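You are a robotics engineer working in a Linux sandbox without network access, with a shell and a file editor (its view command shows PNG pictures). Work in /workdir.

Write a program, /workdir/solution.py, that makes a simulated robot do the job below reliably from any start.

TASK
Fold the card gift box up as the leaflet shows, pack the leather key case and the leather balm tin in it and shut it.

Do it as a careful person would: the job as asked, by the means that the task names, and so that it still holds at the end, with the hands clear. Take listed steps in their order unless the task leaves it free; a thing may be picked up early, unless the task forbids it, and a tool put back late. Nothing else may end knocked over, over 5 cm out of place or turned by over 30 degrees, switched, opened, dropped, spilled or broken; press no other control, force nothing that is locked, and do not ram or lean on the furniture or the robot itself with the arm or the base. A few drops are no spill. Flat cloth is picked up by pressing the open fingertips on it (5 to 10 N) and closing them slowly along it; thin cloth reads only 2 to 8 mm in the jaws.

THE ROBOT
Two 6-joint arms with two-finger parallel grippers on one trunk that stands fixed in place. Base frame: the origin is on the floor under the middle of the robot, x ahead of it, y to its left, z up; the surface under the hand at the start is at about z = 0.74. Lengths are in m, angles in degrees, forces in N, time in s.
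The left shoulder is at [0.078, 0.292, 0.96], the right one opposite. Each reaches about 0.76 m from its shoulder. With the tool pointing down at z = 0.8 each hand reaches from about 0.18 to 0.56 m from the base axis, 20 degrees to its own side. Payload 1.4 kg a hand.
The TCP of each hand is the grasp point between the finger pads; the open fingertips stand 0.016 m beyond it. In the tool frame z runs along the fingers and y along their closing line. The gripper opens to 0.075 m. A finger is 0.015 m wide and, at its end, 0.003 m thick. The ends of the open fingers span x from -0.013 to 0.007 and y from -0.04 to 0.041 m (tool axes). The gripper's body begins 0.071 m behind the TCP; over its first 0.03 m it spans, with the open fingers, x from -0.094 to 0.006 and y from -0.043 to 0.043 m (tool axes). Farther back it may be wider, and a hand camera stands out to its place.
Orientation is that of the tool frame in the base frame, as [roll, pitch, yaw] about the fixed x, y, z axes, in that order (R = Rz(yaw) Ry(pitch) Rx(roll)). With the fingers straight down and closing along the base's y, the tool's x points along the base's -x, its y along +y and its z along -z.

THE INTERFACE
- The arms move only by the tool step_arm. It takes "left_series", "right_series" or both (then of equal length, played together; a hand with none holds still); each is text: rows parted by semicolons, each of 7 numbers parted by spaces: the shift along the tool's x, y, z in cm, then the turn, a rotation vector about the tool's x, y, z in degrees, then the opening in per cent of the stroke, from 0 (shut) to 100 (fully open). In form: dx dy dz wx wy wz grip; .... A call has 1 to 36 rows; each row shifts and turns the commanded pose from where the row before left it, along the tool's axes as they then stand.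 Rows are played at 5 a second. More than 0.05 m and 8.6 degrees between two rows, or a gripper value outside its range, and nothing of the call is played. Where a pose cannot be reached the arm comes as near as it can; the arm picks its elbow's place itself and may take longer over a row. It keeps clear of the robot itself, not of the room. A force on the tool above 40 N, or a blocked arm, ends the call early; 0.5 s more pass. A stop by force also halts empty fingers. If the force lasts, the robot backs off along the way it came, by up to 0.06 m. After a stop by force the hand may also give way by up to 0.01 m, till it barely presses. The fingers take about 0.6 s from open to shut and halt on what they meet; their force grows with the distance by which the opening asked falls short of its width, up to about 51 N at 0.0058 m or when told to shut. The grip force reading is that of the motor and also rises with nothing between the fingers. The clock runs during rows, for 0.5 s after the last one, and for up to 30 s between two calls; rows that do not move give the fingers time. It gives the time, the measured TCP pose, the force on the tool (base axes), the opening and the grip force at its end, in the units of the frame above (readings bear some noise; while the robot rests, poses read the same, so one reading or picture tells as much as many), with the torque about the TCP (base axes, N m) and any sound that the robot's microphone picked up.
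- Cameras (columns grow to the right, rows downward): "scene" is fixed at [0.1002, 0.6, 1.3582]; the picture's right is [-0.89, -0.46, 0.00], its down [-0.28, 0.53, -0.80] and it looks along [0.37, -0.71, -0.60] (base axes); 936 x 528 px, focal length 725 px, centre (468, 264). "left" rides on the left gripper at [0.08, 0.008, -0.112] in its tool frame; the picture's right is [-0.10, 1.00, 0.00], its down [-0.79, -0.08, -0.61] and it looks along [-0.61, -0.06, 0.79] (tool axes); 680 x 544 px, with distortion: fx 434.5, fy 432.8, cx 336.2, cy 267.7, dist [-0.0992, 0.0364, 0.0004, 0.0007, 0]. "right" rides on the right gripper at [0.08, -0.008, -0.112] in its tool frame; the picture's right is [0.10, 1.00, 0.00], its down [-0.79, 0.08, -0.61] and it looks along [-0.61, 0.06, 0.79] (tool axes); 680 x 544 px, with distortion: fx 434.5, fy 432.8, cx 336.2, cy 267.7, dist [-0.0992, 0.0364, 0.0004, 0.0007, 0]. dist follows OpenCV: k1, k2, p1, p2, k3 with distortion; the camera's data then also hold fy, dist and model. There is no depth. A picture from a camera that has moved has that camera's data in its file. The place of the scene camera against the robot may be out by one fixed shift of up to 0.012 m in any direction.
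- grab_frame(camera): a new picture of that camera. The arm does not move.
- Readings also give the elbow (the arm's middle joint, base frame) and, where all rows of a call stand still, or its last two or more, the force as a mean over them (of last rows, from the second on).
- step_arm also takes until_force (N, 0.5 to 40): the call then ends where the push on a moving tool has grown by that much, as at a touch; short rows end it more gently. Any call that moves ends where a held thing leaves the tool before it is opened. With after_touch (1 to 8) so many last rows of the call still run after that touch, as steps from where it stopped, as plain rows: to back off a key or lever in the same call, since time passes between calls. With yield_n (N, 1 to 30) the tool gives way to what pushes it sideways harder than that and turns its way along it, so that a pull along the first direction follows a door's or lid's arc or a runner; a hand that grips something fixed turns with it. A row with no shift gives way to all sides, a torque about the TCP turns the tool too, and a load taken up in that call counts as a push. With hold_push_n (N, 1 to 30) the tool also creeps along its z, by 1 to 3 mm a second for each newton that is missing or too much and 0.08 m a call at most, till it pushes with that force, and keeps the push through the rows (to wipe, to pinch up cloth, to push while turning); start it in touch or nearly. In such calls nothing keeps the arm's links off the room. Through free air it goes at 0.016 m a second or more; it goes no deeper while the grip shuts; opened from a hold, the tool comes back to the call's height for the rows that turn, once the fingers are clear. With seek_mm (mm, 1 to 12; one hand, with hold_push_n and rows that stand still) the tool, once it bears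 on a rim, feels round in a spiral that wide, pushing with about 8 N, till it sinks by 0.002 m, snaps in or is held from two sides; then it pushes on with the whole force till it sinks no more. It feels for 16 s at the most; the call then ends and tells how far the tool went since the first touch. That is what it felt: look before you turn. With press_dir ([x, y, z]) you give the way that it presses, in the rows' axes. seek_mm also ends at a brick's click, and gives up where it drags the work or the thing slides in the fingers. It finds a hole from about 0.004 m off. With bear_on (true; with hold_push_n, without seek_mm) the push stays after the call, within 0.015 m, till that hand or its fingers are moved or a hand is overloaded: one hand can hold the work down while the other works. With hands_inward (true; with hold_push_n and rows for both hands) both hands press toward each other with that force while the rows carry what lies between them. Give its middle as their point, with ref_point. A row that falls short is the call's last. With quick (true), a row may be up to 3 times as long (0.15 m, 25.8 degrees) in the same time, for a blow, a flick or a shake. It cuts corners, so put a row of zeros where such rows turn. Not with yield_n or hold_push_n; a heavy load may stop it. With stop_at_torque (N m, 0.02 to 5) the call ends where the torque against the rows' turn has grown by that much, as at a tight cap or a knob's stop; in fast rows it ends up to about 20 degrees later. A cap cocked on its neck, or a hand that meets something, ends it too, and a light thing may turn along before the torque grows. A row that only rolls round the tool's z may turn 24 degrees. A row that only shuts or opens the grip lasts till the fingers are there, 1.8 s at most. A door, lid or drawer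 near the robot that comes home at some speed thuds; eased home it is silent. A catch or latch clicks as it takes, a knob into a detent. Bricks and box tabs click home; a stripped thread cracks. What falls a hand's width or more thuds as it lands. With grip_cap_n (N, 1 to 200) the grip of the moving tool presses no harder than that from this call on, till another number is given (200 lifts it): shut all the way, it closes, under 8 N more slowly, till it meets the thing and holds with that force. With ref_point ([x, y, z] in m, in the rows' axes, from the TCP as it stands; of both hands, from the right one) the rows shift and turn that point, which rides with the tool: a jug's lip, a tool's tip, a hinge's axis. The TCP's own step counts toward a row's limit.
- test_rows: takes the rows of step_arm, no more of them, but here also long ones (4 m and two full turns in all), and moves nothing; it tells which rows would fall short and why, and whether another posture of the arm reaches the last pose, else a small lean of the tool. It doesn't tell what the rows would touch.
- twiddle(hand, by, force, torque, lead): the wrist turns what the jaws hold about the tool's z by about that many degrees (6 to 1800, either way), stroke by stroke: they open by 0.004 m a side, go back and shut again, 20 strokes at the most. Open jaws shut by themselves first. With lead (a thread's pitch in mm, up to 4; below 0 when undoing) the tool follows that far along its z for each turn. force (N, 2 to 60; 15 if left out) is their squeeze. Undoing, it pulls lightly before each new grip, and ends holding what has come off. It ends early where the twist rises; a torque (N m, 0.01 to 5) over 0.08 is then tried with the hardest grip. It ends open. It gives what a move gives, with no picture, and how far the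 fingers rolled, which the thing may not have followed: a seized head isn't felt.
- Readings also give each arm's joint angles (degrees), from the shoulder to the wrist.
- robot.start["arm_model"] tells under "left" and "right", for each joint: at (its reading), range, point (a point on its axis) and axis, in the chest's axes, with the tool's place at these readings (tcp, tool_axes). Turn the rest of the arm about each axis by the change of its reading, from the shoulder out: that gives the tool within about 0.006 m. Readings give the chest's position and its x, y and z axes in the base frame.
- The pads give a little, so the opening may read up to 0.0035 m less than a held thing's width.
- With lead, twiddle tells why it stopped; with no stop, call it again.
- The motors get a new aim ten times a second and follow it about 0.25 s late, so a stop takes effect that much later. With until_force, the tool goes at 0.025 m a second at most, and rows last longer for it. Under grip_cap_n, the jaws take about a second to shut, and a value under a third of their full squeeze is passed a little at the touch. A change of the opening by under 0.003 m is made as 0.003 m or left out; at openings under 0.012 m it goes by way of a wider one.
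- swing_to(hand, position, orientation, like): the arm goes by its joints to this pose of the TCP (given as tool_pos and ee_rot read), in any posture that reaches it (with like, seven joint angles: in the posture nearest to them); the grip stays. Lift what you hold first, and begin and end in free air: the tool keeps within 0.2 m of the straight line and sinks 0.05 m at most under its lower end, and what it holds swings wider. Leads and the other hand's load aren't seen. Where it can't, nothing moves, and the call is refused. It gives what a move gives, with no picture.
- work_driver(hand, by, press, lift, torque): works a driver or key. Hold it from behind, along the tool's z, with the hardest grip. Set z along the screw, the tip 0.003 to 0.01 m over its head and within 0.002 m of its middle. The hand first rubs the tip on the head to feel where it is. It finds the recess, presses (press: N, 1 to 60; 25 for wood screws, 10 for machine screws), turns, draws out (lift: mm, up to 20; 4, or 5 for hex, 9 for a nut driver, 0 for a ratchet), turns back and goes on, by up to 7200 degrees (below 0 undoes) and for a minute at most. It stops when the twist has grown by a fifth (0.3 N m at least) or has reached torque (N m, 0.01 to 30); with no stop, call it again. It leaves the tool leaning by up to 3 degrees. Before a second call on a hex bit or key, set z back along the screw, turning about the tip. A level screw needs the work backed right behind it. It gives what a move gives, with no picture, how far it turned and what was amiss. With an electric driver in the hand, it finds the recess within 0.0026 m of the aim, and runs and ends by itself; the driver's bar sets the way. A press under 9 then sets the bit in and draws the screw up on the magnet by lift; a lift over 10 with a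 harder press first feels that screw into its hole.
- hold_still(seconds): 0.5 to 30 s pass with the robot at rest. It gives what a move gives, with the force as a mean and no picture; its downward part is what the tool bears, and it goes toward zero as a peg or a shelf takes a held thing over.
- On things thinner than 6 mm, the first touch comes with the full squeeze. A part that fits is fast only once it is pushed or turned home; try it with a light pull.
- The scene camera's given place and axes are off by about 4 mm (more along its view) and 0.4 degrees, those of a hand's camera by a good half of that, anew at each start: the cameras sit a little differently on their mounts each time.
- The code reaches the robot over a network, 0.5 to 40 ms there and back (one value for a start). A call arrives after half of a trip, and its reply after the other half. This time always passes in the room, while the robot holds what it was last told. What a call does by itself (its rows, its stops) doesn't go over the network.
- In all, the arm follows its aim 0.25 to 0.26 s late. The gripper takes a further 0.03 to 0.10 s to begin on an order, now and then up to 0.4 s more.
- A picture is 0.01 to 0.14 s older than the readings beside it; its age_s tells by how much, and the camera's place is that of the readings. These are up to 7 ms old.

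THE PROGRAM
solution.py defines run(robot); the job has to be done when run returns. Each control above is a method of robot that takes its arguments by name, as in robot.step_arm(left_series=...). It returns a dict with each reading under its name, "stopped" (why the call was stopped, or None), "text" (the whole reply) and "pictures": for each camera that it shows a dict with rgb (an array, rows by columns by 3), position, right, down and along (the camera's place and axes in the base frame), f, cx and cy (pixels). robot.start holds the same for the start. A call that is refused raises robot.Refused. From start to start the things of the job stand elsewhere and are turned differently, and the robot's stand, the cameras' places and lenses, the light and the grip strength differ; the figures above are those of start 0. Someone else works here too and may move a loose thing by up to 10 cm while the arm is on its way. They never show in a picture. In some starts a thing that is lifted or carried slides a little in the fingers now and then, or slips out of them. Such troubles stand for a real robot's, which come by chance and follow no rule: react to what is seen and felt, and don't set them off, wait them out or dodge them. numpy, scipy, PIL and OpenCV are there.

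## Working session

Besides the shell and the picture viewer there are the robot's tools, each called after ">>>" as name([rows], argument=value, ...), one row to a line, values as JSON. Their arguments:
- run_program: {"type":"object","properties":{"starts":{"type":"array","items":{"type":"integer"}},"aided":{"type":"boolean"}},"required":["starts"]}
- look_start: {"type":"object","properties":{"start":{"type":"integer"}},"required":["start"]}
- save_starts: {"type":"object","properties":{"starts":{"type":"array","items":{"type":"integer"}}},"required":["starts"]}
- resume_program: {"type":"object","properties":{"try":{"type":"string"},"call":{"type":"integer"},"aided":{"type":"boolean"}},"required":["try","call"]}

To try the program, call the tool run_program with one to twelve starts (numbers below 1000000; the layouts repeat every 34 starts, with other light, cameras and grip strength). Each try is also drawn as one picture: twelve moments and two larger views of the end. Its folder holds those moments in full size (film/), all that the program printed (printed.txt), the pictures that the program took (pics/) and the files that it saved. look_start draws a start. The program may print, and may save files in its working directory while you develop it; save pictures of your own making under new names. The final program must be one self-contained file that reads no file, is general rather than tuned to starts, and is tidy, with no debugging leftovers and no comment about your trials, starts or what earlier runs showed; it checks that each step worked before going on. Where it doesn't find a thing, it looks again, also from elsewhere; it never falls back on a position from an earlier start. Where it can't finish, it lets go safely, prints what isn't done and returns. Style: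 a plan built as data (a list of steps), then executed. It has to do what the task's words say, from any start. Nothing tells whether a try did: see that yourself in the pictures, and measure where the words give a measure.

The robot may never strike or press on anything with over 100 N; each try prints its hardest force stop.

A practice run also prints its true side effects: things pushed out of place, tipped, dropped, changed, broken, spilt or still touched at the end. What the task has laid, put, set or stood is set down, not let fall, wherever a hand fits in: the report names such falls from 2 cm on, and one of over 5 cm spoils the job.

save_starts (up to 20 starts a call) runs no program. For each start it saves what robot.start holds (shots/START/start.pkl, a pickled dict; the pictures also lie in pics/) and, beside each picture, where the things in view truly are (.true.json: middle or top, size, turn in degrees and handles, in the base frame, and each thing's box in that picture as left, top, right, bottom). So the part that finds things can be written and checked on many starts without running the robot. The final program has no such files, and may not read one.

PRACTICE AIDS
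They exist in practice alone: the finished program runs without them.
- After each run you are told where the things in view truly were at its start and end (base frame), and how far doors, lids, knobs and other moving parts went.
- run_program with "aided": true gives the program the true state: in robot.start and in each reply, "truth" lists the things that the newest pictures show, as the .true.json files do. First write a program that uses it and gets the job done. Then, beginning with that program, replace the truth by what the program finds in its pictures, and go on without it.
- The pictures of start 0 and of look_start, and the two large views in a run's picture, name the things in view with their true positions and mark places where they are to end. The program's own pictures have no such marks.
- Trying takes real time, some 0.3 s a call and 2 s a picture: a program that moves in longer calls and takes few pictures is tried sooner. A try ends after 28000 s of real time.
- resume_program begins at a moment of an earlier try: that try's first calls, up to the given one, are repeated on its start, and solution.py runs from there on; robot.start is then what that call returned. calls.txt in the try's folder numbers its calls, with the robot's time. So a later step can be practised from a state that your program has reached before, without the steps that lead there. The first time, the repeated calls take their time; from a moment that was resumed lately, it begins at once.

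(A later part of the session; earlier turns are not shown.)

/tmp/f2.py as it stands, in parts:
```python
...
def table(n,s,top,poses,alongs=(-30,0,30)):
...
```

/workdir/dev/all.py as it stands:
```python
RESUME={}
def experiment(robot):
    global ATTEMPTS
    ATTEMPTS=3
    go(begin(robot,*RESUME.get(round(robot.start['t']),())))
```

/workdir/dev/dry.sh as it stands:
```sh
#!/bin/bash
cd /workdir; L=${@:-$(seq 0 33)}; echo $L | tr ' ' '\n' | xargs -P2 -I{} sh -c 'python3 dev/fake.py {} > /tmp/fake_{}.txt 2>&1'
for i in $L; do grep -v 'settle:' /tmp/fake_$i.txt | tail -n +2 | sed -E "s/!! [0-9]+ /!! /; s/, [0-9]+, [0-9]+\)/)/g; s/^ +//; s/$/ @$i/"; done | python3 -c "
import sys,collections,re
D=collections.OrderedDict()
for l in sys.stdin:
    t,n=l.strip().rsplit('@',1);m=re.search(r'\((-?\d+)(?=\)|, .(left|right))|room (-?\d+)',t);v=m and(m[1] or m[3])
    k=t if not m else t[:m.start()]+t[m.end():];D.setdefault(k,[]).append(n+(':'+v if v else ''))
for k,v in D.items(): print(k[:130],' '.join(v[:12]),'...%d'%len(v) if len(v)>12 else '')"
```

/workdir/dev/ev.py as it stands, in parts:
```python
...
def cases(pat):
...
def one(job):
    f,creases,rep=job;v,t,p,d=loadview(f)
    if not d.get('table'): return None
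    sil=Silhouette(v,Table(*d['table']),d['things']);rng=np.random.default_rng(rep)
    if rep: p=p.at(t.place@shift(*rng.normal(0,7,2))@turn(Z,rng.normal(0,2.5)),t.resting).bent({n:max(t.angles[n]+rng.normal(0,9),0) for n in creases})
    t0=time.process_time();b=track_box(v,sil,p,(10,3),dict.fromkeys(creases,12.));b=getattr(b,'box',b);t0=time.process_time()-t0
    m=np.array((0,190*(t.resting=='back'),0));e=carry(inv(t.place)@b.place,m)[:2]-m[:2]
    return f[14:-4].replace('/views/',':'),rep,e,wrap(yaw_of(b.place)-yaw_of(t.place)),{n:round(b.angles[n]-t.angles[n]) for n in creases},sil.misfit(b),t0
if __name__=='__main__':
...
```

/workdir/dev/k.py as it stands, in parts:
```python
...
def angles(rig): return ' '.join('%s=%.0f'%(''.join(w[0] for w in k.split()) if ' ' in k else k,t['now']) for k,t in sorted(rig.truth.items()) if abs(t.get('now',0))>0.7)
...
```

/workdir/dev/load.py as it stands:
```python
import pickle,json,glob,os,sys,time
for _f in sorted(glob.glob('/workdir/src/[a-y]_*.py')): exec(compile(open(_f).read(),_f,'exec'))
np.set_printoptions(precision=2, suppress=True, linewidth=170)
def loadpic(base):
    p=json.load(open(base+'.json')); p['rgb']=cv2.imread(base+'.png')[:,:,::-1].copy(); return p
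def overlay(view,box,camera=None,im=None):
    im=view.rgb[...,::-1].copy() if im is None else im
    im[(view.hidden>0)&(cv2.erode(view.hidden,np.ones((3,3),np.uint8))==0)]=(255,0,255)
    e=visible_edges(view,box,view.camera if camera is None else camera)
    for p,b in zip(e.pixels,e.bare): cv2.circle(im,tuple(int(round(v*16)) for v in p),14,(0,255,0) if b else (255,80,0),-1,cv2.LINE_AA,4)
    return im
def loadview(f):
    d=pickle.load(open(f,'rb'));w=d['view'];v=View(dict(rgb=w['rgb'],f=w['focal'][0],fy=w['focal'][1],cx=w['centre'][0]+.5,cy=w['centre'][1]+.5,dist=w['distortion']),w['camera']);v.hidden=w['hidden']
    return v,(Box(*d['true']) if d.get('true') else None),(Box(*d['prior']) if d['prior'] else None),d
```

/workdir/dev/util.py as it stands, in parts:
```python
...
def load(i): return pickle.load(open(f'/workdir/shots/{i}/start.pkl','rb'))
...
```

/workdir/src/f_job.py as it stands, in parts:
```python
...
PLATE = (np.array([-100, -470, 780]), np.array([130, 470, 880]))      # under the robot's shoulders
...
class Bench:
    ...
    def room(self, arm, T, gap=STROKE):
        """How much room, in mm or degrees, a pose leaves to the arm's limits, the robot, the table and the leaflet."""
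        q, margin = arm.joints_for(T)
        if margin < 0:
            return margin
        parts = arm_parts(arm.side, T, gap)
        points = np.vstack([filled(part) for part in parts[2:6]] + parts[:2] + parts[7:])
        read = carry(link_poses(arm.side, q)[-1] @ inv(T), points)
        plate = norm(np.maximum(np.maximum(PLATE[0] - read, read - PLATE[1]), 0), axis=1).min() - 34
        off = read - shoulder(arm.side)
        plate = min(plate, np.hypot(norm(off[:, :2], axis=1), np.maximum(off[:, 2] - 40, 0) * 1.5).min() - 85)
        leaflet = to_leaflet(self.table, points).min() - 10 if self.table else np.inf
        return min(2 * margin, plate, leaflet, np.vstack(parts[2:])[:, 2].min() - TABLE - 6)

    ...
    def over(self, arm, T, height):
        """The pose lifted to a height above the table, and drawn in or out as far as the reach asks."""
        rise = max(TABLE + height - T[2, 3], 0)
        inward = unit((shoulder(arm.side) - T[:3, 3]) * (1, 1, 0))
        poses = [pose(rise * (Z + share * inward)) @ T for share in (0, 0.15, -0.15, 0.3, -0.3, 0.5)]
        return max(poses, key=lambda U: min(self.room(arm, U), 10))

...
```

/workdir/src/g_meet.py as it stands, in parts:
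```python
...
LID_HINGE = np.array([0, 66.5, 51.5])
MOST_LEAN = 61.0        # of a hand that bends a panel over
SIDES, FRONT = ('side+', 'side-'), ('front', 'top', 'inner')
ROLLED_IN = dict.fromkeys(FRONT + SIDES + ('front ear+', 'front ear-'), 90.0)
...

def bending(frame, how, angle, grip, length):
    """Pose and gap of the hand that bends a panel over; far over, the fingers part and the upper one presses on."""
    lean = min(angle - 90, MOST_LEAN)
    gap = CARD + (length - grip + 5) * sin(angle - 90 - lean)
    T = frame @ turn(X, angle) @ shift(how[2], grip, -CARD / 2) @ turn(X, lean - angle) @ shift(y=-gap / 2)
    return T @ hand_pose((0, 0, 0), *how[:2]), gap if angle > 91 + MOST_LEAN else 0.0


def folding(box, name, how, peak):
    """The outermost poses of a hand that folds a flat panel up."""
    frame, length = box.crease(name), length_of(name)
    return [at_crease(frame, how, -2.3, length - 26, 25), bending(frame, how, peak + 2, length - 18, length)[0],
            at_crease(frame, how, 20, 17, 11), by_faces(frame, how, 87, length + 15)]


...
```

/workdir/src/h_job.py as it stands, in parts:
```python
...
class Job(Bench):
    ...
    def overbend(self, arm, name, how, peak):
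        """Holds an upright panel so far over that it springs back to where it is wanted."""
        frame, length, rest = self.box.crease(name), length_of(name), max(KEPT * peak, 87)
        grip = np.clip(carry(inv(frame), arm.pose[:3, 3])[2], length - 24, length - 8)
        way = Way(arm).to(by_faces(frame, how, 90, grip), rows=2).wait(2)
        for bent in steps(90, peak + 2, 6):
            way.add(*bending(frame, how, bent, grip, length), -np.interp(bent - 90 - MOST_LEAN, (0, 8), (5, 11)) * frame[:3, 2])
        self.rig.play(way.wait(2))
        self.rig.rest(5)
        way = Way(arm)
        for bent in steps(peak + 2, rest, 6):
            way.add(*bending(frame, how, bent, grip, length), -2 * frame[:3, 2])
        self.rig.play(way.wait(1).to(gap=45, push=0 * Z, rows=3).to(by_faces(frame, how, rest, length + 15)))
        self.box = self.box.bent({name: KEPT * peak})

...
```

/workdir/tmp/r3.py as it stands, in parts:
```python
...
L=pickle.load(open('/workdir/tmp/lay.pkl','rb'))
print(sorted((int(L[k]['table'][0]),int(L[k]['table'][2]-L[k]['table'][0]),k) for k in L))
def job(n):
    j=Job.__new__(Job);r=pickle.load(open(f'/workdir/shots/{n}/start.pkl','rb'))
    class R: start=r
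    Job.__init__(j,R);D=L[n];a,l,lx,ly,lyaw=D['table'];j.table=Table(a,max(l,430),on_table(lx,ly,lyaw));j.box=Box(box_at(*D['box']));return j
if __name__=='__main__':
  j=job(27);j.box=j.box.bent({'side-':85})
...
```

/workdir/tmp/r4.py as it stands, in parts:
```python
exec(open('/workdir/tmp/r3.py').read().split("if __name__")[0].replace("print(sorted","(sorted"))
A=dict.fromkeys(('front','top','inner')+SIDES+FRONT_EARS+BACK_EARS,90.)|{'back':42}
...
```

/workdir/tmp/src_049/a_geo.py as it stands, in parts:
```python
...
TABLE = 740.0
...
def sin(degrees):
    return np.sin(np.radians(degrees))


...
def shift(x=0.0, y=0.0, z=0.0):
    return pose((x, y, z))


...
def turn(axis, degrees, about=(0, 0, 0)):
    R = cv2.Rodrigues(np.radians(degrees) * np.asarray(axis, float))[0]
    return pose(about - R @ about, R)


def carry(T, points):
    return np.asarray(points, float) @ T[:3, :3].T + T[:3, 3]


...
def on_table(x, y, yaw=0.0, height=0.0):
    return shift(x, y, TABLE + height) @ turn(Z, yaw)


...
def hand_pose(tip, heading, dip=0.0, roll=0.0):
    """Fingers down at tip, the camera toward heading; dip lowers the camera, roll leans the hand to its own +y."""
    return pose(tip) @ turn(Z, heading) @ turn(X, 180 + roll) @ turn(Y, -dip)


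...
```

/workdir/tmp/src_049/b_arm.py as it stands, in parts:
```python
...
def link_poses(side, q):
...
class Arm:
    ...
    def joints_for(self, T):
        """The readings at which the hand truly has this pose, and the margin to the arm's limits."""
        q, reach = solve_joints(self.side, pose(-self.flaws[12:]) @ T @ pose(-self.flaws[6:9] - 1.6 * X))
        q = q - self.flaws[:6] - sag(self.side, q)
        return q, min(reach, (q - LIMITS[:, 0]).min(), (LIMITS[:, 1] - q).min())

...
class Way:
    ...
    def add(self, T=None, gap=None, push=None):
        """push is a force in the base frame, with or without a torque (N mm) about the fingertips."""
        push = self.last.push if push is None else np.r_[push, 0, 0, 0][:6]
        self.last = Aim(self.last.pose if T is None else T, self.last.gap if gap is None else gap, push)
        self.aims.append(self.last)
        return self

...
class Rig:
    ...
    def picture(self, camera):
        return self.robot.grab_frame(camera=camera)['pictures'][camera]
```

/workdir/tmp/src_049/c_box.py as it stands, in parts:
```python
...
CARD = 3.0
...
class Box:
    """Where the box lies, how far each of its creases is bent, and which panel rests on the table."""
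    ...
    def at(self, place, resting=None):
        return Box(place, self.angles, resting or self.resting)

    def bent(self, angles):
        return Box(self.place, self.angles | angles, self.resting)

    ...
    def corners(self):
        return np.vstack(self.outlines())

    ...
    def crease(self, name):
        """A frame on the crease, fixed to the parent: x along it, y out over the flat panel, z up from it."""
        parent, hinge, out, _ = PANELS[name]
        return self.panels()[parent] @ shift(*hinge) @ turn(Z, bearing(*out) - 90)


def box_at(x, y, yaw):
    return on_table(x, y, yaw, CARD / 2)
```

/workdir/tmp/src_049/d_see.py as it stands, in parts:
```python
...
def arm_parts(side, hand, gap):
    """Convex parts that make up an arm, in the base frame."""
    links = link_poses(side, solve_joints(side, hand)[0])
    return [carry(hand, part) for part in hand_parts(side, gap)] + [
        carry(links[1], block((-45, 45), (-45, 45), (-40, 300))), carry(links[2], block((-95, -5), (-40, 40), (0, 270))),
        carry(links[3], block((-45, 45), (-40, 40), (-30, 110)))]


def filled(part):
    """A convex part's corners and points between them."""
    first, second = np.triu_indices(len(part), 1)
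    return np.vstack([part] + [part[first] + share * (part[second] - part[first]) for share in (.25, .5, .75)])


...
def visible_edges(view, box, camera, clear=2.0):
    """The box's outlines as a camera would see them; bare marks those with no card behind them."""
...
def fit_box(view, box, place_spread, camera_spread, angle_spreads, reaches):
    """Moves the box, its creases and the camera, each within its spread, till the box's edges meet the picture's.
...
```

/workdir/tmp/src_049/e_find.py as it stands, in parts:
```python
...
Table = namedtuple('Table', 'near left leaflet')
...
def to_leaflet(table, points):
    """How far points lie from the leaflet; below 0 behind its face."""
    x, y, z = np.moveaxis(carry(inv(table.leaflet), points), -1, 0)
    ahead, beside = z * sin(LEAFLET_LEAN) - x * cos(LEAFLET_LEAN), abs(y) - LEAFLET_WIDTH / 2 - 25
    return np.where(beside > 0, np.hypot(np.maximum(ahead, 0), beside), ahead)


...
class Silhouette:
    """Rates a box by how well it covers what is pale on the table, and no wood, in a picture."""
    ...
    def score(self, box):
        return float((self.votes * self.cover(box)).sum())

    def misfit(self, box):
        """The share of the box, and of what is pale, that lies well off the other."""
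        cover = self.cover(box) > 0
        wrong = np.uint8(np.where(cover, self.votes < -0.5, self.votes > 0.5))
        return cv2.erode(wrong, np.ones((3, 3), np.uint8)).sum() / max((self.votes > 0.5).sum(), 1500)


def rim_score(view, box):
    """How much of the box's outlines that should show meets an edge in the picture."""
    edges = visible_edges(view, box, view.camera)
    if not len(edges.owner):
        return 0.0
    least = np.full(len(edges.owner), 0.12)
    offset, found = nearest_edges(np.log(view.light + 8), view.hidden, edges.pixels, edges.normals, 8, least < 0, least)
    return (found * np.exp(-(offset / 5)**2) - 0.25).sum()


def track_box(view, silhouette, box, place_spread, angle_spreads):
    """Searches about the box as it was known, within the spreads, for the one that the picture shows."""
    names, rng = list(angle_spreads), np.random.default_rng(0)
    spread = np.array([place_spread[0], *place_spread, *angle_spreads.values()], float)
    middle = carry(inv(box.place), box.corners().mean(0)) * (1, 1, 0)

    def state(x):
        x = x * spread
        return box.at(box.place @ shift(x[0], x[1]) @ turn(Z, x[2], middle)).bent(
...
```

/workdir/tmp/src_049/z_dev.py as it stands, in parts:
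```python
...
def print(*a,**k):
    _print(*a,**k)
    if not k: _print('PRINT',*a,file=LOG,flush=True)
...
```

```bash
cd /workdir; cat tmp/r3.py; cat > tmp/r5.py <<'EOF'
exec(open('/workdir/tmp/r3.py').read().split("if __name__")[0].replace("print(sorted","(sorted"))
def why(j,arm,T,gap):
    q,margin=arm.joints_for(T);parts=arm_parts(arm.side,T,gap)
    points=np.vstack([filled(part) for part in parts[2:6]]+parts[:2]+parts[7:])
    read=carry(link_poses(arm.side,q)[-1]@inv(T),points)
    plate=norm(np.maximum(np.maximum(PLATE[0]-read,read-PLATE[1]),0),axis=1).min()-34
    return 'q%s lim%.0f plate%.0f leaf%.0f tab%.0f'%(np.round(q).astype(int),2*margin,plate,to_leaflet(j.table,points).min()-10,np.vstack(parts[2:])[:,2].min()-TABLE-6)
j=job(0)
for x,y,yaw in((400,-50,180),(400,-150,180),(400,-50,165),(400,-30,137),(430,-50,180),(370,-50,180)):
    b=Box(box_at(x,y,yaw));j.table=j.table._replace(leaflet=on_table(800,0,0))
    for name in SIDES:
        for how in ((0,10,0),(180,10,0)):
            T=bending(b.crease(name),how,151,33,51.5)[0]
            if j.right.joints_for(T)[1]>-25: print(x,y,yaw,name,how,'g75 %.0f g6 %.0f'%(j.room(j.right,T),j.room(j.right,T,6)),why(j,j.right,T,6))
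EOF
python3 tmp/r5.py
```

```text
exec(open('/workdir/dev/load.py').read())
L=pickle.load(open('/workdir/tmp/lay.pkl','rb'))
print(sorted((int(L[k]['table'][0]),int(L[k]['table'][2]-L[k]['table'][0]),k) for k in L))
def job(n):
    j=Job.__new__(Job);r=pickle.load(open(f'/workdir/shots/{n}/start.pkl','rb'))
    class R: start=r
    Job.__init__(j,R);D=L[n];a,l,lx,ly,lyaw=D['table'];j.table=Table(a,max(l,430),on_table(lx,ly,lyaw));j.box=Box(box_at(*D['box']));return j
if __name__=='__main__':
  j=job(27);j.box=j.box.bent({'side-':85})
  for yaw in (120,135,150):
    for y in (40,-20,-80,-140):
        row=[]
        for inside in (70,85,100,115):
            b=j.lying(Lie(0,y,yaw,inside));opts=[h for h in ways_across((10,0,20,-10,30,-20),(0,25,-25)) if carry(b.crease('side+'),(h[2],-16,0))[0]>j.table.near+25]
            o,r=j.roomiest(j.right,opts,lambda how:folding(b,'side+',how,149),enough=20)
            row.append('%d: %s %.0f'%(b.place[0,3]-j.table.near,o,r))
        print(yaw,y,' | '.join(row))
400 -50 180 side- (0, 10, 0) g75 14 g6 14 q[ 48  49 128 -54 122 -65] lim68 plate25 leaf294 tab14
400 -50 180 side- (180, 10, 0) g75 -2 g6 -2 q[ 45  46 131 -44 137 120] lim-5 plate28 leaf294 tab14
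400 -150 180 side- (0, 10, 0) g75 8 g6 8 q[ 35  47 144 -72 110 -73] lim31 plate8 leaf294 tab14
400 -150 180 side- (180, 10, 0) g75 8 g6 8 q[ 30  46 147 -68 126 108] lim21 plate8 leaf294 tab14
400 -50 165 side- (0, 10, 0) g75 14 g6 14 q[ 50  50 120 -38 135 -51] lim86 plate39 leaf297 tab14
400 -30 137 side+ (0, 10, 0) g75 -13 g6 -13 q[ 25  77  53  95  43 131] lim-26 plate187 leaf253 tab14
400 -30 137 side+ (180, 10, 0) g75 14 g6 14 q[ 26  73  58  66  30 -25] lim44 plate174 leaf252 tab14
400 -30 137 side- (0, 10, 0) g75 14 g6 14 q[ 52  59  88  21 151  -7] lim54 plate108 leaf306 tab14
430 -50 180 side- (0, 10, 0) g75 14 g6 14 q[ 45  51 123 -52 119 -67] lim73 plate52 leaf268 tab14
430 -50 180 side- (180, 10, 0) g75 2 g6 2 q[ 42  48 126 -43 135 117] lim2 plate55 leaf268 tab14
370 -50 180 side- (0, 10, 0) g75 -1 g6 -1 q[ 52  48 133 -56 125 -62] lim64 plate-1 leaf320 tab14
370 -50 180 side- (180, 10, 0) g75 -7 g6 -7 q[ 49  44 136 -43 140 125] lim-13 plate3 leaf320 tab14
```

```bash
cd /workdir; python3 - <<'EOF'
p='src/f_job.py';s=open(p).read()
s=s.replace("return min(2 * margin, plate, leaflet, np.vstack(parts[2:])[:, 2].min() - TABLE - 6)","return min(2 * margin, plate, leaflet, 2 * (np.vstack(parts[2:])[:, 2].min() - TABLE - 6))")
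open(p,'w').write(s)
EOF
dev/mk.sh dev/all.py; time dev/dry.sh
```

```text
[shut the box] !! shut:33<carry_out  )  0:-1 1:-1 2:-1 3:-1 4:-1 5:-1 6:-1 7:-2 8:-1 9:-1 10:-1 11:-1 ...33
[fold the near wing] chose grip:1 R ) room 4  4:180 4:180 4:180 6:180 6:180 6:180 10:180 10:180 10:180 24:180 24:180 24:180 ...24
[fold the near wing] !! overbend:7<fold_up , 'right')  4:-1 
[fold the near wing] !! overbend:12<fold_up , 'right')  4:0 
[pack the key case] !! hover:7<find , 'left')  24:-1 31:-1 33:-1 
[fold the near wing] chose grip:1 R ) room -3  27:180 27:180 27:180 
[fold the near wing] PRINT Trying to fold the near wing: the right hand cannot reach there  27 27 27 
[fold the near wing] GAVE UP fold the near wing  27 
real	3m9.413s
user	6m9.351s
sys	0m1.432s
```

```bash
cd /workdir; python3 - <<'EOF'
exec(open('/workdir/dev/load.py').read())
ims=[]
for f in ('runs/049_start1/views/085.pkl','runs/049_start27/views/221.pkl'):
    v,t,p,d=loadview(f);ims.append(overlay(v,t))
    sil=Silhouette(v,Table(*d['table']),d['things'])
    cr={'side-':12.} if 'start1' in f else dict.fromkeys(FRONT,30.)
    b=track_box(v,sil,p,(10,3) if 'start1' in f else (35,10),cr);ims.append(overlay(v,b))
    print(sil.score(t),sil.score(b),sil.misfit(t),sil.misfit(b),rim_score(v,t),rim_score(v,b),(p.place-t.place)[:2,3])
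cv2.imwrite('tmp/a.png',np.vstack([np.hstack(ims[:2]),np.hstack(ims[2:])]))
EOF
```

```text
3787.52490234375 3816.6025390625 0.0 0.0061374795417348605 110.45935348777121 9.363754949422056 [ 7.58 -7.48]
2763.78125 2664.585693359375 0.0 0.02546583850931677 184.45796352642307 -10.89344926437257 [-1.02 -4.02]
```

View /workdir/tmp/a.png

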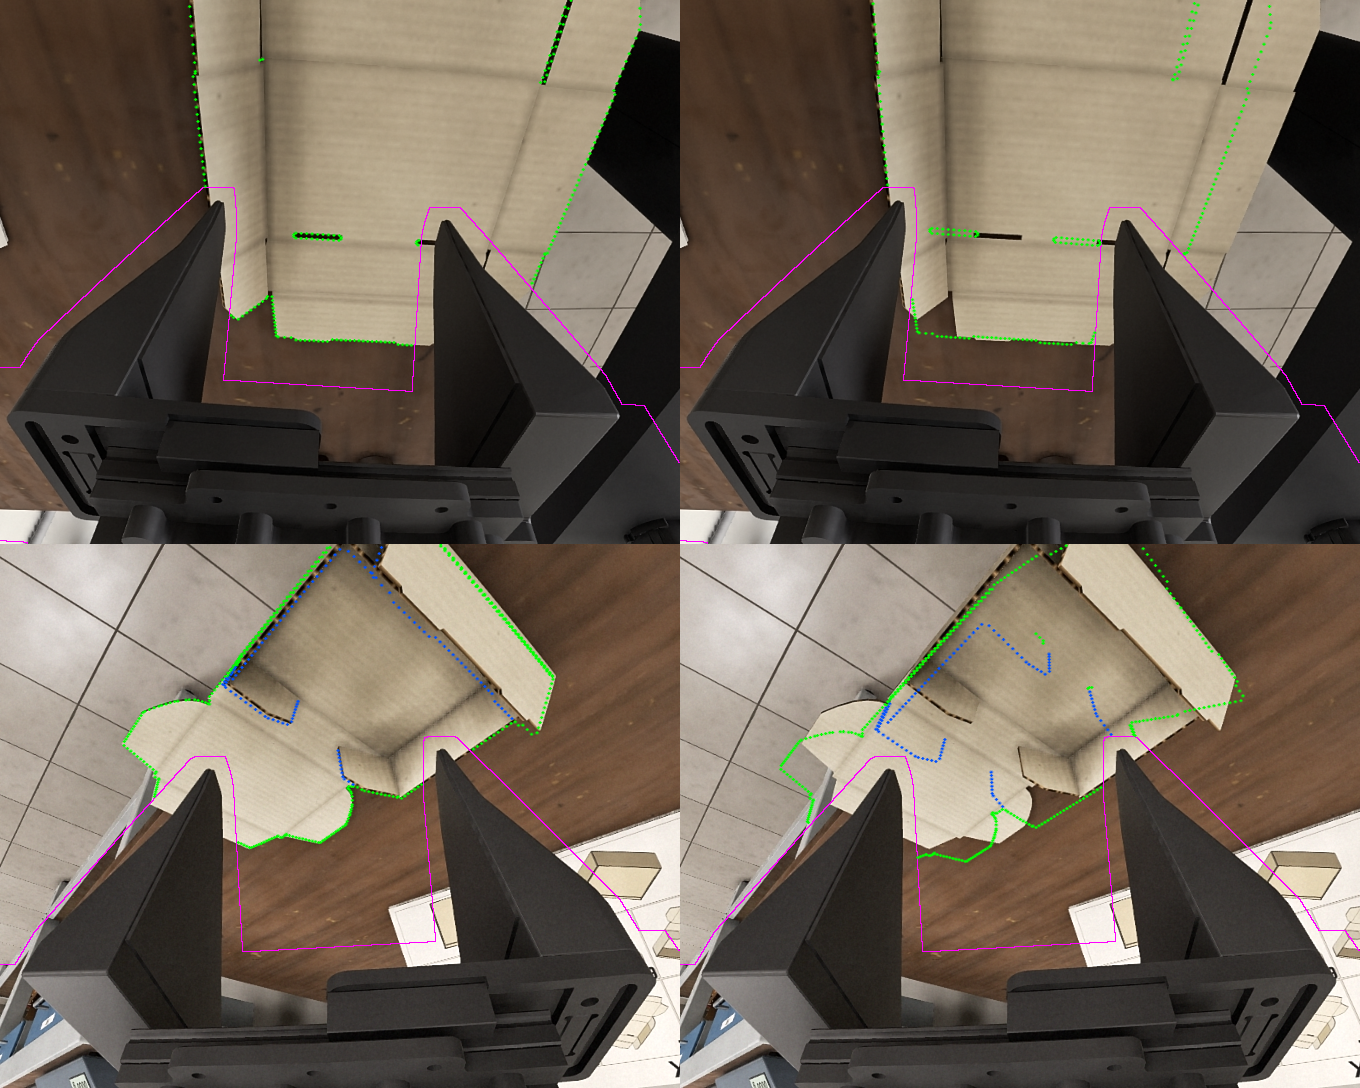

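```bash
cd /workdir; python3 - <<'EOF'
p='src/g_meet.py';s=open(p).read()
s=s.replace("MOST_LEAN = 61.0        # of a hand that bends a panel over\n","")
a=s.index('def bending(');b=s.index('def folding(')
s=s[:a]+'''def bending(frame, how, angle, peak, grip, length):
    """Pose, gap and push of the hand that bends a panel over.

    Where the hand cannot lean as far as the peak, the fingers part and the upper one presses on.
    """
    lean = min(angle - 90, 62 if peak < 150 else 50)
    gap = CARD + (length - grip + 5) * sin(angle - 90 - lean)
    T = frame @ turn(X, angle) @ shift(how[2], grip, -CARD / 2) @ turn(X, lean - angle) @ shift(y=-gap / 2)
    push = np.interp(angle - 90 - lean, (0, 12), (5, 12))
    return T @ hand_pose((0, 0, 0), *how[:2]), gap if angle > 91 + lean else 0.0, -push * frame[:3, 2]


'''+s[b:]
s=s.replace("bending(frame, how, peak + 2, length - 18, length)[0],\n            at_crease","bending(frame, how, peak + 2, peak, length - 18, length)[0],\n            at_crease")
open(p,'w').write(s)
p='src/h_job.py';s=open(p).read()
s=s.replace("way.add(*bending(frame, how, bent, grip, length), -np.interp(bent - 90 - MOST_LEAN, (0, 8), (5, 11)) * frame[:3, 2])","way.add(*bending(frame, how, bent, peak, grip, length))")
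s=s.replace("way.add(*bending(frame, how, bent, grip, length), -2 * frame[:3, 2])","way.add(*bending(frame, how, bent, peak, grip, length)[:2], -2 * frame[:3, 2])")
open(p,'w').write(s)
EOF
cat > tmp/rimq.py <<'EOF'
exec(open('/workdir/dev/ev.py').read().split("def one")[0])
R=[]
for f,c in cases('046,048,049'):
    v,t,p,d=loadview(f)
    if not d.get('table'): continue
    ft=fit_box(v,t,(3,1),(0.7,0.2),dict.fromkeys(c,3.0),(12,8,5,3,3));n=len(visible_edges(v,ft.box,v.camera).owner)
    R.append((rim_score(v,ft.box)/max(n,1),ft.share,n,f[14:]))
R.sort()
for r in R[:14]+R[-2:]: print('%.2f share %.2f n %d %s'%r)
print(len(R),np.percentile([r[0] for r in R],(10,50,90)),np.percentile([r[1] for r in R],(2,10,50,90)))
EOF
time python3 tmp/rimq.py
```

```text
0.23 share 0.63 n 259 049_start26/views/162.pkl
0.24 share 0.57 n 266 049_start26/views/208.pkl
0.28 share 0.67 n 228 049_start27/views/159.pkl
0.30 share 0.73 n 382 049_start26/views/245.pkl
0.33 share 0.67 n 266 049_start9/views/159.pkl
0.37 share 0.70 n 210 046_start9/views/139.pkl
0.40 share 0.72 n 333 049_start27/views/245.pkl
0.41 share 0.84 n 381 049_start26/views/263.pkl
0.43 share 0.83 n 375 049_start26/views/243.pkl
0.46 share 0.92 n 277 049_start26/views/145.pkl
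0.47 share 0.74 n 269 049_start26/views/114.pkl
0.47 share 0.87 n 274 049_start27/views/136.pkl
0.47 share 0.68 n 378 049_start26/views/265.pkl
0.47 share 0.56 n 292 049_start27/views/184.pkl
0.73 share 1.00 n 293 048_start23/views/084.pkl
0.73 share 0.99 n 226 049_start26/views/070.pkl
149 [0.49 0.65 0.72] [0.62 0.7  0.93 0.99]
real	0m8.623s
user	0m8.377s
sys	0m0.234s
```

```bash
cd /workdir; python3 - <<'EOF'
p='src/e_find.py';s=open(p).read()
a=s.index('def track_box(')
s=s[:a]+'''def search_box(view, silhouette, box, spread, names, rng):
    """The box that covers the silhouette best; spread is that of its x, y and turn and of the named creases."""
    middle = carry(inv(box.place), box.corners().mean(0)) * (1, 1, 0)

    def state(x):
        x = x * spread
        return box.at(box.place @ shift(x[0], x[1]) @ turn(Z, x[2], middle)).bent(
            {name: min(max(box.angles[name] + by, 0), 102) for name, by in zip(names, x[3:])})

    def merit(x):
        return silhouette.score(state(x)) - 12 * np.log1p(x**2).sum()

    best, scatter = np.zeros(len(spread)), np.eye(len(spread)) * 3
    for _ in range(10):
        tries = np.vstack([best, rng.multivariate_normal(best, scatter, 70)])
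        tries = tries[np.argsort([-merit(x) for x in tries])[:12]]
        scatter = 0.25 * scatter + 0.75 * (tries - best).T @ (tries - best) / len(tries)
        best = tries[:6].mean(0)
    for k in range(3, len(spread)):
        reach = min(3 * spread[k], 60) // 4
        tries = [best + np.eye(len(spread))[k] * by / spread[k] for by in np.arange(-reach, reach + 1) * 4]
        best = max(tries, key=lambda x: merit(x) + 3 * rim_votes(view, state(x)).sum())
    return state(best)


def track_box(view, silhouette, box, place_spread, angle_spreads):
    """Searches about the box as it was known for the one that the picture shows, in more ways while few edges are met."""
    names, rng, fits = list(angle_spreads), np.random.default_rng(0), []
    for of_place, of_angles in ((1, 1), (0.25, 2), (1, 0.3), (1.5, 2), (0.6, 1.5)):
        spread = np.r_[np.array([place_spread[0], *place_spread]) * of_place, np.array([*angle_spreads.values()]) * of_angles]
        found = search_box(view, silhouette, box, spread, names, rng)
        fits.append(fit_box(view, found, (3, 1), (0.7, 0.2), dict.fromkeys(names, 3.0), (12, 8, 5, 3, 3)))
        fits += [fit_box(view, start, (8, 3), (0.7, 0.2), dict.fromkeys(names, 8.0), (20, 12, 8, 5, 3, 3))
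                 for start in [box.at(found.place), found.at(box.place)] + [box] * (len(fits) == 1)]
        scores = np.array([(silhouette.score(fit.box), rim_votes(view, fit.box).sum()) for fit in fits])
        scores = scores / np.maximum(scores.max(0), (500, 60))
        best = fits[np.argmax([fit.share for fit in fits] + scores @ (5, 0.8))].box
        if rim_votes(view, best).mean() > 0.4:
            break
    return best
'''
s=s.replace('''def rim_score(view, box):
    """How much of the box's outlines that should show meets an edge in the picture."""''','''def rim_votes(view, box):
    """For each point of the box's outlines that should show, how well it meets an edge in the picture."""''')
s=s.replace('''    if not len(edges.owner):
        return 0.0
''','''    if not len(edges.owner):
        return np.zeros(1)
''').replace("return (found * np.exp(-(offset / 5)**2) - 0.25).sum()","return found * np.exp(-(offset / 5)**2) - 0.25")
open(p,'w').write(s)
EOF
sed -i 's/sil.misfit(b),t0$/sil.misfit(b),t0,rim_votes(v,b).mean()/; s/,.m%.3f.%r\[5\])/,"m%.3f q%.2f"%(r[5],r[7]))/' dev/ev.py; time OMP_NUM_THREADS=1 python3 dev/ev.py 046,048,049 2
```

```text
046_start0:137 1 [2. 1.] -0.0 {'front ear+': -11, 'front ear-': -2} m0.000 q0.46
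046_start0:203 0 [ 2. -0.] 0.1 {'front': -4, 'top': 7, 'inner': -13} m0.000 q0.67
046_start0:203 1 [2. 0.] 0.1 {'front': -4, 'top': 7, 'inner': -12} m0.000 q0.67
046_start9:200 1 [-0. -0.] 0.1 {'front': -4, 'top': 8, 'inner': -10} m0.000 q0.65
046_start9:202 0 [ 3. -3.] 0.1 {'front': 0, 'top': 0, 'inner': -11} m0.000 q0.58
046_start9:202 1 [3. 1.] 0.2 {'front': -4, 'top': 4, 'inner': -9} m0.000 q0.61
048_start1:091 0 [1. 1.] 0.2 {'side+': 1} m0.094 q0.53
048_start1:091 1 [1. 1.] 0.2 {'side+': 1} m0.094 q0.53
049_start0:133 1 [2. 2.] 0.3 {'front ear+': -13, 'front ear-': -3} m0.000 q0.41
049_start0:216 0 [-1.  1.] 0.1 {'front': -6, 'top': 12, 'inner': 36} m0.002 q0.52
049_start0:216 1 [-0.  1.] 0.0 {'front': -6, 'top': 13, 'inner': -14} m0.000 q0.63
049_start0:218 0 [ 2. -0.] -0.1 {'front': -4, 'top': 13, 'inner': 26} m0.000 q0.60
049_start0:218 1 [2. 0.] -0.1 {'front': -4, 'top': 9, 'inner': -14} m0.000 q0.64
049_start0:233 0 [-1.  0.] -0.1 {'front': -8, 'top': 30, 'inner': 51} m0.010 q0.54
049_start0:235 0 [2. 0.] -0.2 {'front': -7, 'top': 30, 'inner': -29} m0.000 q0.66
049_start0:235 1 [ 2. -1.] -0.2 {'front': -6, 'top': 29, 'inner': -26} m0.000 q0.64
049_start1:085 0 [1. 1.] -0.1 {'side-': 45} m0.086 q0.42
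049_start1:090 0 [0. 0.] 0.2 {'side+': 1} m0.071 q0.47
049_start1:090 1 [0. 0.] 0.2 {'side+': 1} m0.071 q0.48
049_start23:133 0 [3. 4.] -0.0 {'front ear+': -7, 'front ear-': -2} m0.000 q0.33
049_start23:133 1 [3. 4.] 0.0 {'front ear+': -8, 'front ear-': -2} m0.000 q0.34
049_start23:193 0 [-1.  3.] 0.1 {'front': 0, 'top': -30, 'inner': 25} m0.000 q0.68
049_start23:195 0 [3. 1.] 0.1 {'front': 15, 'top': -28, 'inner': -40} m0.000 q0.44
049_start26:139 1 [4. 4.] 0.1 {'side-': -1} m0.000 q0.54
049_start26:162 0 [5. 4.] -0.4 {'front ear+': -7, 'front ear-': -2} m0.001 q0.46
049_start26:162 1 [5. 4.] -0.4 {'front ear+': -7, 'front ear-': -2} m0.001 q0.46
049_start26:208 0 [4. 4.] 0.6 {'front': 1} m0.000 q0.42
049_start26:208 1 [4. 4.] 0.6 {'front': 1} m0.000 q0.41
049_start26:243 0 [6. 3.] 1.0 {'front': 0, 'top': -23, 'inner': 20} m0.000 q0.43
049_start26:243 1 [5. 3.] 1.1 {'front': -11, 'top': 6, 'inner': 2} m0.000 q0.41
049_start26:245 0 [2. 3.] -0.1 {'front': -12, 'top': 14, 'inner': -5} m0.003 q0.49
049_start26:245 1 [2. 2.] -0.1 {'front': -6, 'top': 9, 'inner': -4} m0.003 q0.48
049_start26:263 0 [5. 3.] 1.1 {'front': -10, 'top': 10, 'inner': -2} m0.000 q0.46
049_start26:263 1 [5. 3.] 1.1 {'front': -10, 'top': 6, 'inner': 2} m0.000 q0.46
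049_start27:159 1 [-0. -0.] 0.2 {'front ear+': -21, 'front ear-': -4} m0.000 q0.50
049_start27:165 0 [ 3. -0.] -0.8 {'side+': 10, 'side-': 1} m0.001 q0.44
049_start27:221 0 [-5.  1.] -0.8 {'front': -7, 'top': 13, 'inner': -7} m0.000 q0.49
049_start27:221 1 [-2.  0.] -0.5 {'front': -6, 'top': 11, 'inner': -6} m0.000 q0.55
049_start27:223 0 [-15.   5.] -0.6 {'front': -8, 'top': 41, 'inner': -45} m0.001 q0.29
049_start27:223 1 [-15.   5.] -0.6 {'front': -7, 'top': 0, 'inner': 3} m0.001 q0.34
049_start27:243 0 [-15.   3.] -3.4 {'front': -14, 'top': 70, 'inner': -42} m0.000 q0.35
049_start27:243 1 [-0.  1.] -0.3 {'front': -7, 'top': 10, 'inner': -10} m0.003 q0.46
049_start27:245 0 [-15.   5.] -0.5 {'front': -8, 'top': 54, 'inner': -26} m0.000 q0.28
049_start27:245 1 [-16.   7.] -0.4 {'front': -10, 'top': -5, 'inner': 0} m0.001 q0.27
049_start9:112 1 [ 1. -0.] 0.1 {'side+': -11, 'side-': -1} m0.000 q0.56
049_start9:217 0 [0. 0.] 0.2 {'front': 9, 'top': -24, 'inner': -24} m0.011 q0.55
049_start9:217 1 [ 0. -0.] 0.1 {'front': -4, 'top': 9, 'inner': -9} m0.001 q0.65
049_start9:257 0 [1. 1.] 0.0 {'front': -1, 'top': -20, 'inner': 16} m0.000 q0.64
049_start9:257 1 [ 0. -1.] -0.1 {'front': -6, 'top': 19, 'inner': -17} m0.000 q0.63
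049_start9:259 0 [ 1. -2.] -0.3 {'front': -4, 'top': 15, 'inner': -17} m0.000 q0.65
049_start9:259 1 [ 1. -1.] -0.3 {'front': -5, 'top': 18, 'inner': -15} m0.000 q0.66
298 looks 51 bad; median err 1.6, time 0.6 s
real	1m40.284s
user	3m16.867s
sys	0m0.772s
```

```bash
cd /workdir; sed -i 's/        if rim_votes(view, best).mean() > 0.4:/        if rim_votes(view, best).mean() > 0.4 and silhouette.misfit(best) < 0.02:/' src/e_find.py; python3 - <<'EOF'
exec(open('/workdir/dev/load.py').read())
ims=[]
for f in ('runs/049_start1/views/085.pkl','runs/049_start27/views/245.pkl'):
    v,t,p,d=loadview(f);ims.append(overlay(v,t))
    sil=Silhouette(v,Table(*d['table']),d['things'])
    cr={'side-':12.} if 'start1' in f else dict.fromkeys(FRONT,12.)
    b=track_box(v,sil,p,(10,3),cr);ims.append(overlay(v,b))
    print(sil.score(t),sil.score(b),sil.misfit(t),sil.misfit(b),rim_votes(v,t).mean(),rim_votes(v,b).mean(),(p.place-t.place)[:2,3],(b.place-t.place)[:2,3],{n:(round(b.angles[n]),round(t.angles[n])) for n in t.angles if abs(b.angles[n]-t.angles[n])>3})
cv2.imwrite('tmp/a.png',np.vstack([np.hstack(ims[2:])]))
EOF
```

```text
3787.52490234375 3816.6328125 0.0 0.0 0.6036030245233399 0.6027607441182281 [ 7.58 -7.48] [ 0.05 -0.78] {}
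2702.745849609375 2802.272705078125 0.0 0.0 0.3695624793368431 0.27908013257135866 [15.03 -0.54] [15.56 -4.28] {'front': (44, 52), 'top': (87, 33), 'inner': (45, 71), 'side+': (65, 81), 'side-': (101, 82), 'back ear-': (92, 79)}
```

View /workdir/tmp/a.png

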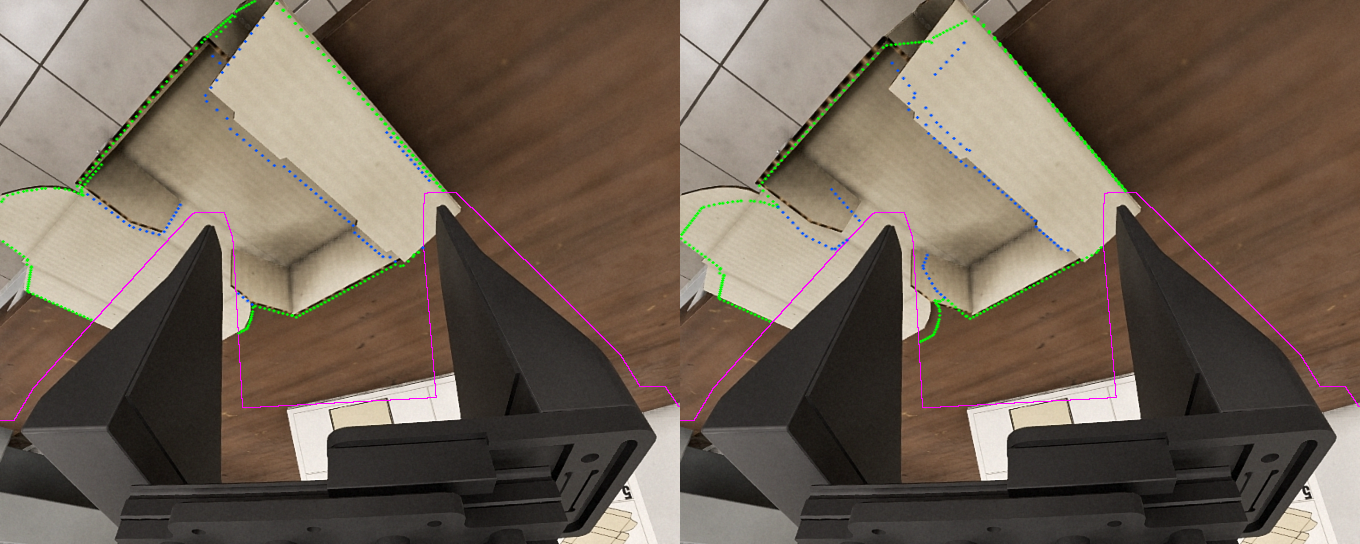

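```bash
cd /workdir; ls; wc -l src/*.py; cat dev/mk.sh; cat dev/all.py
```

```text
__pycache__
dev
pics
runs
shots
solution.py
src
start0
tmp
   109 src/a_geo.py
   286 src/b_arm.py
    87 src/c_box.py
   252 src/d_see.py
   209 src/e_find.py
   288 src/f_job.py
   147 src/g_meet.py
   691 src/h_job.py
   127 src/z_dev.py
  2196 total
#!/bin/bash
cd /workdir; cat src/[a-y]_*.py src/z_dev.py "$@" > solution.py; python3 -m py_compile solution.py
RESUME={}
def experiment(robot):
    global ATTEMPTS
    ATTEMPTS=3
    go(begin(robot,*RESUME.get(round(robot.start['t']),())))
```

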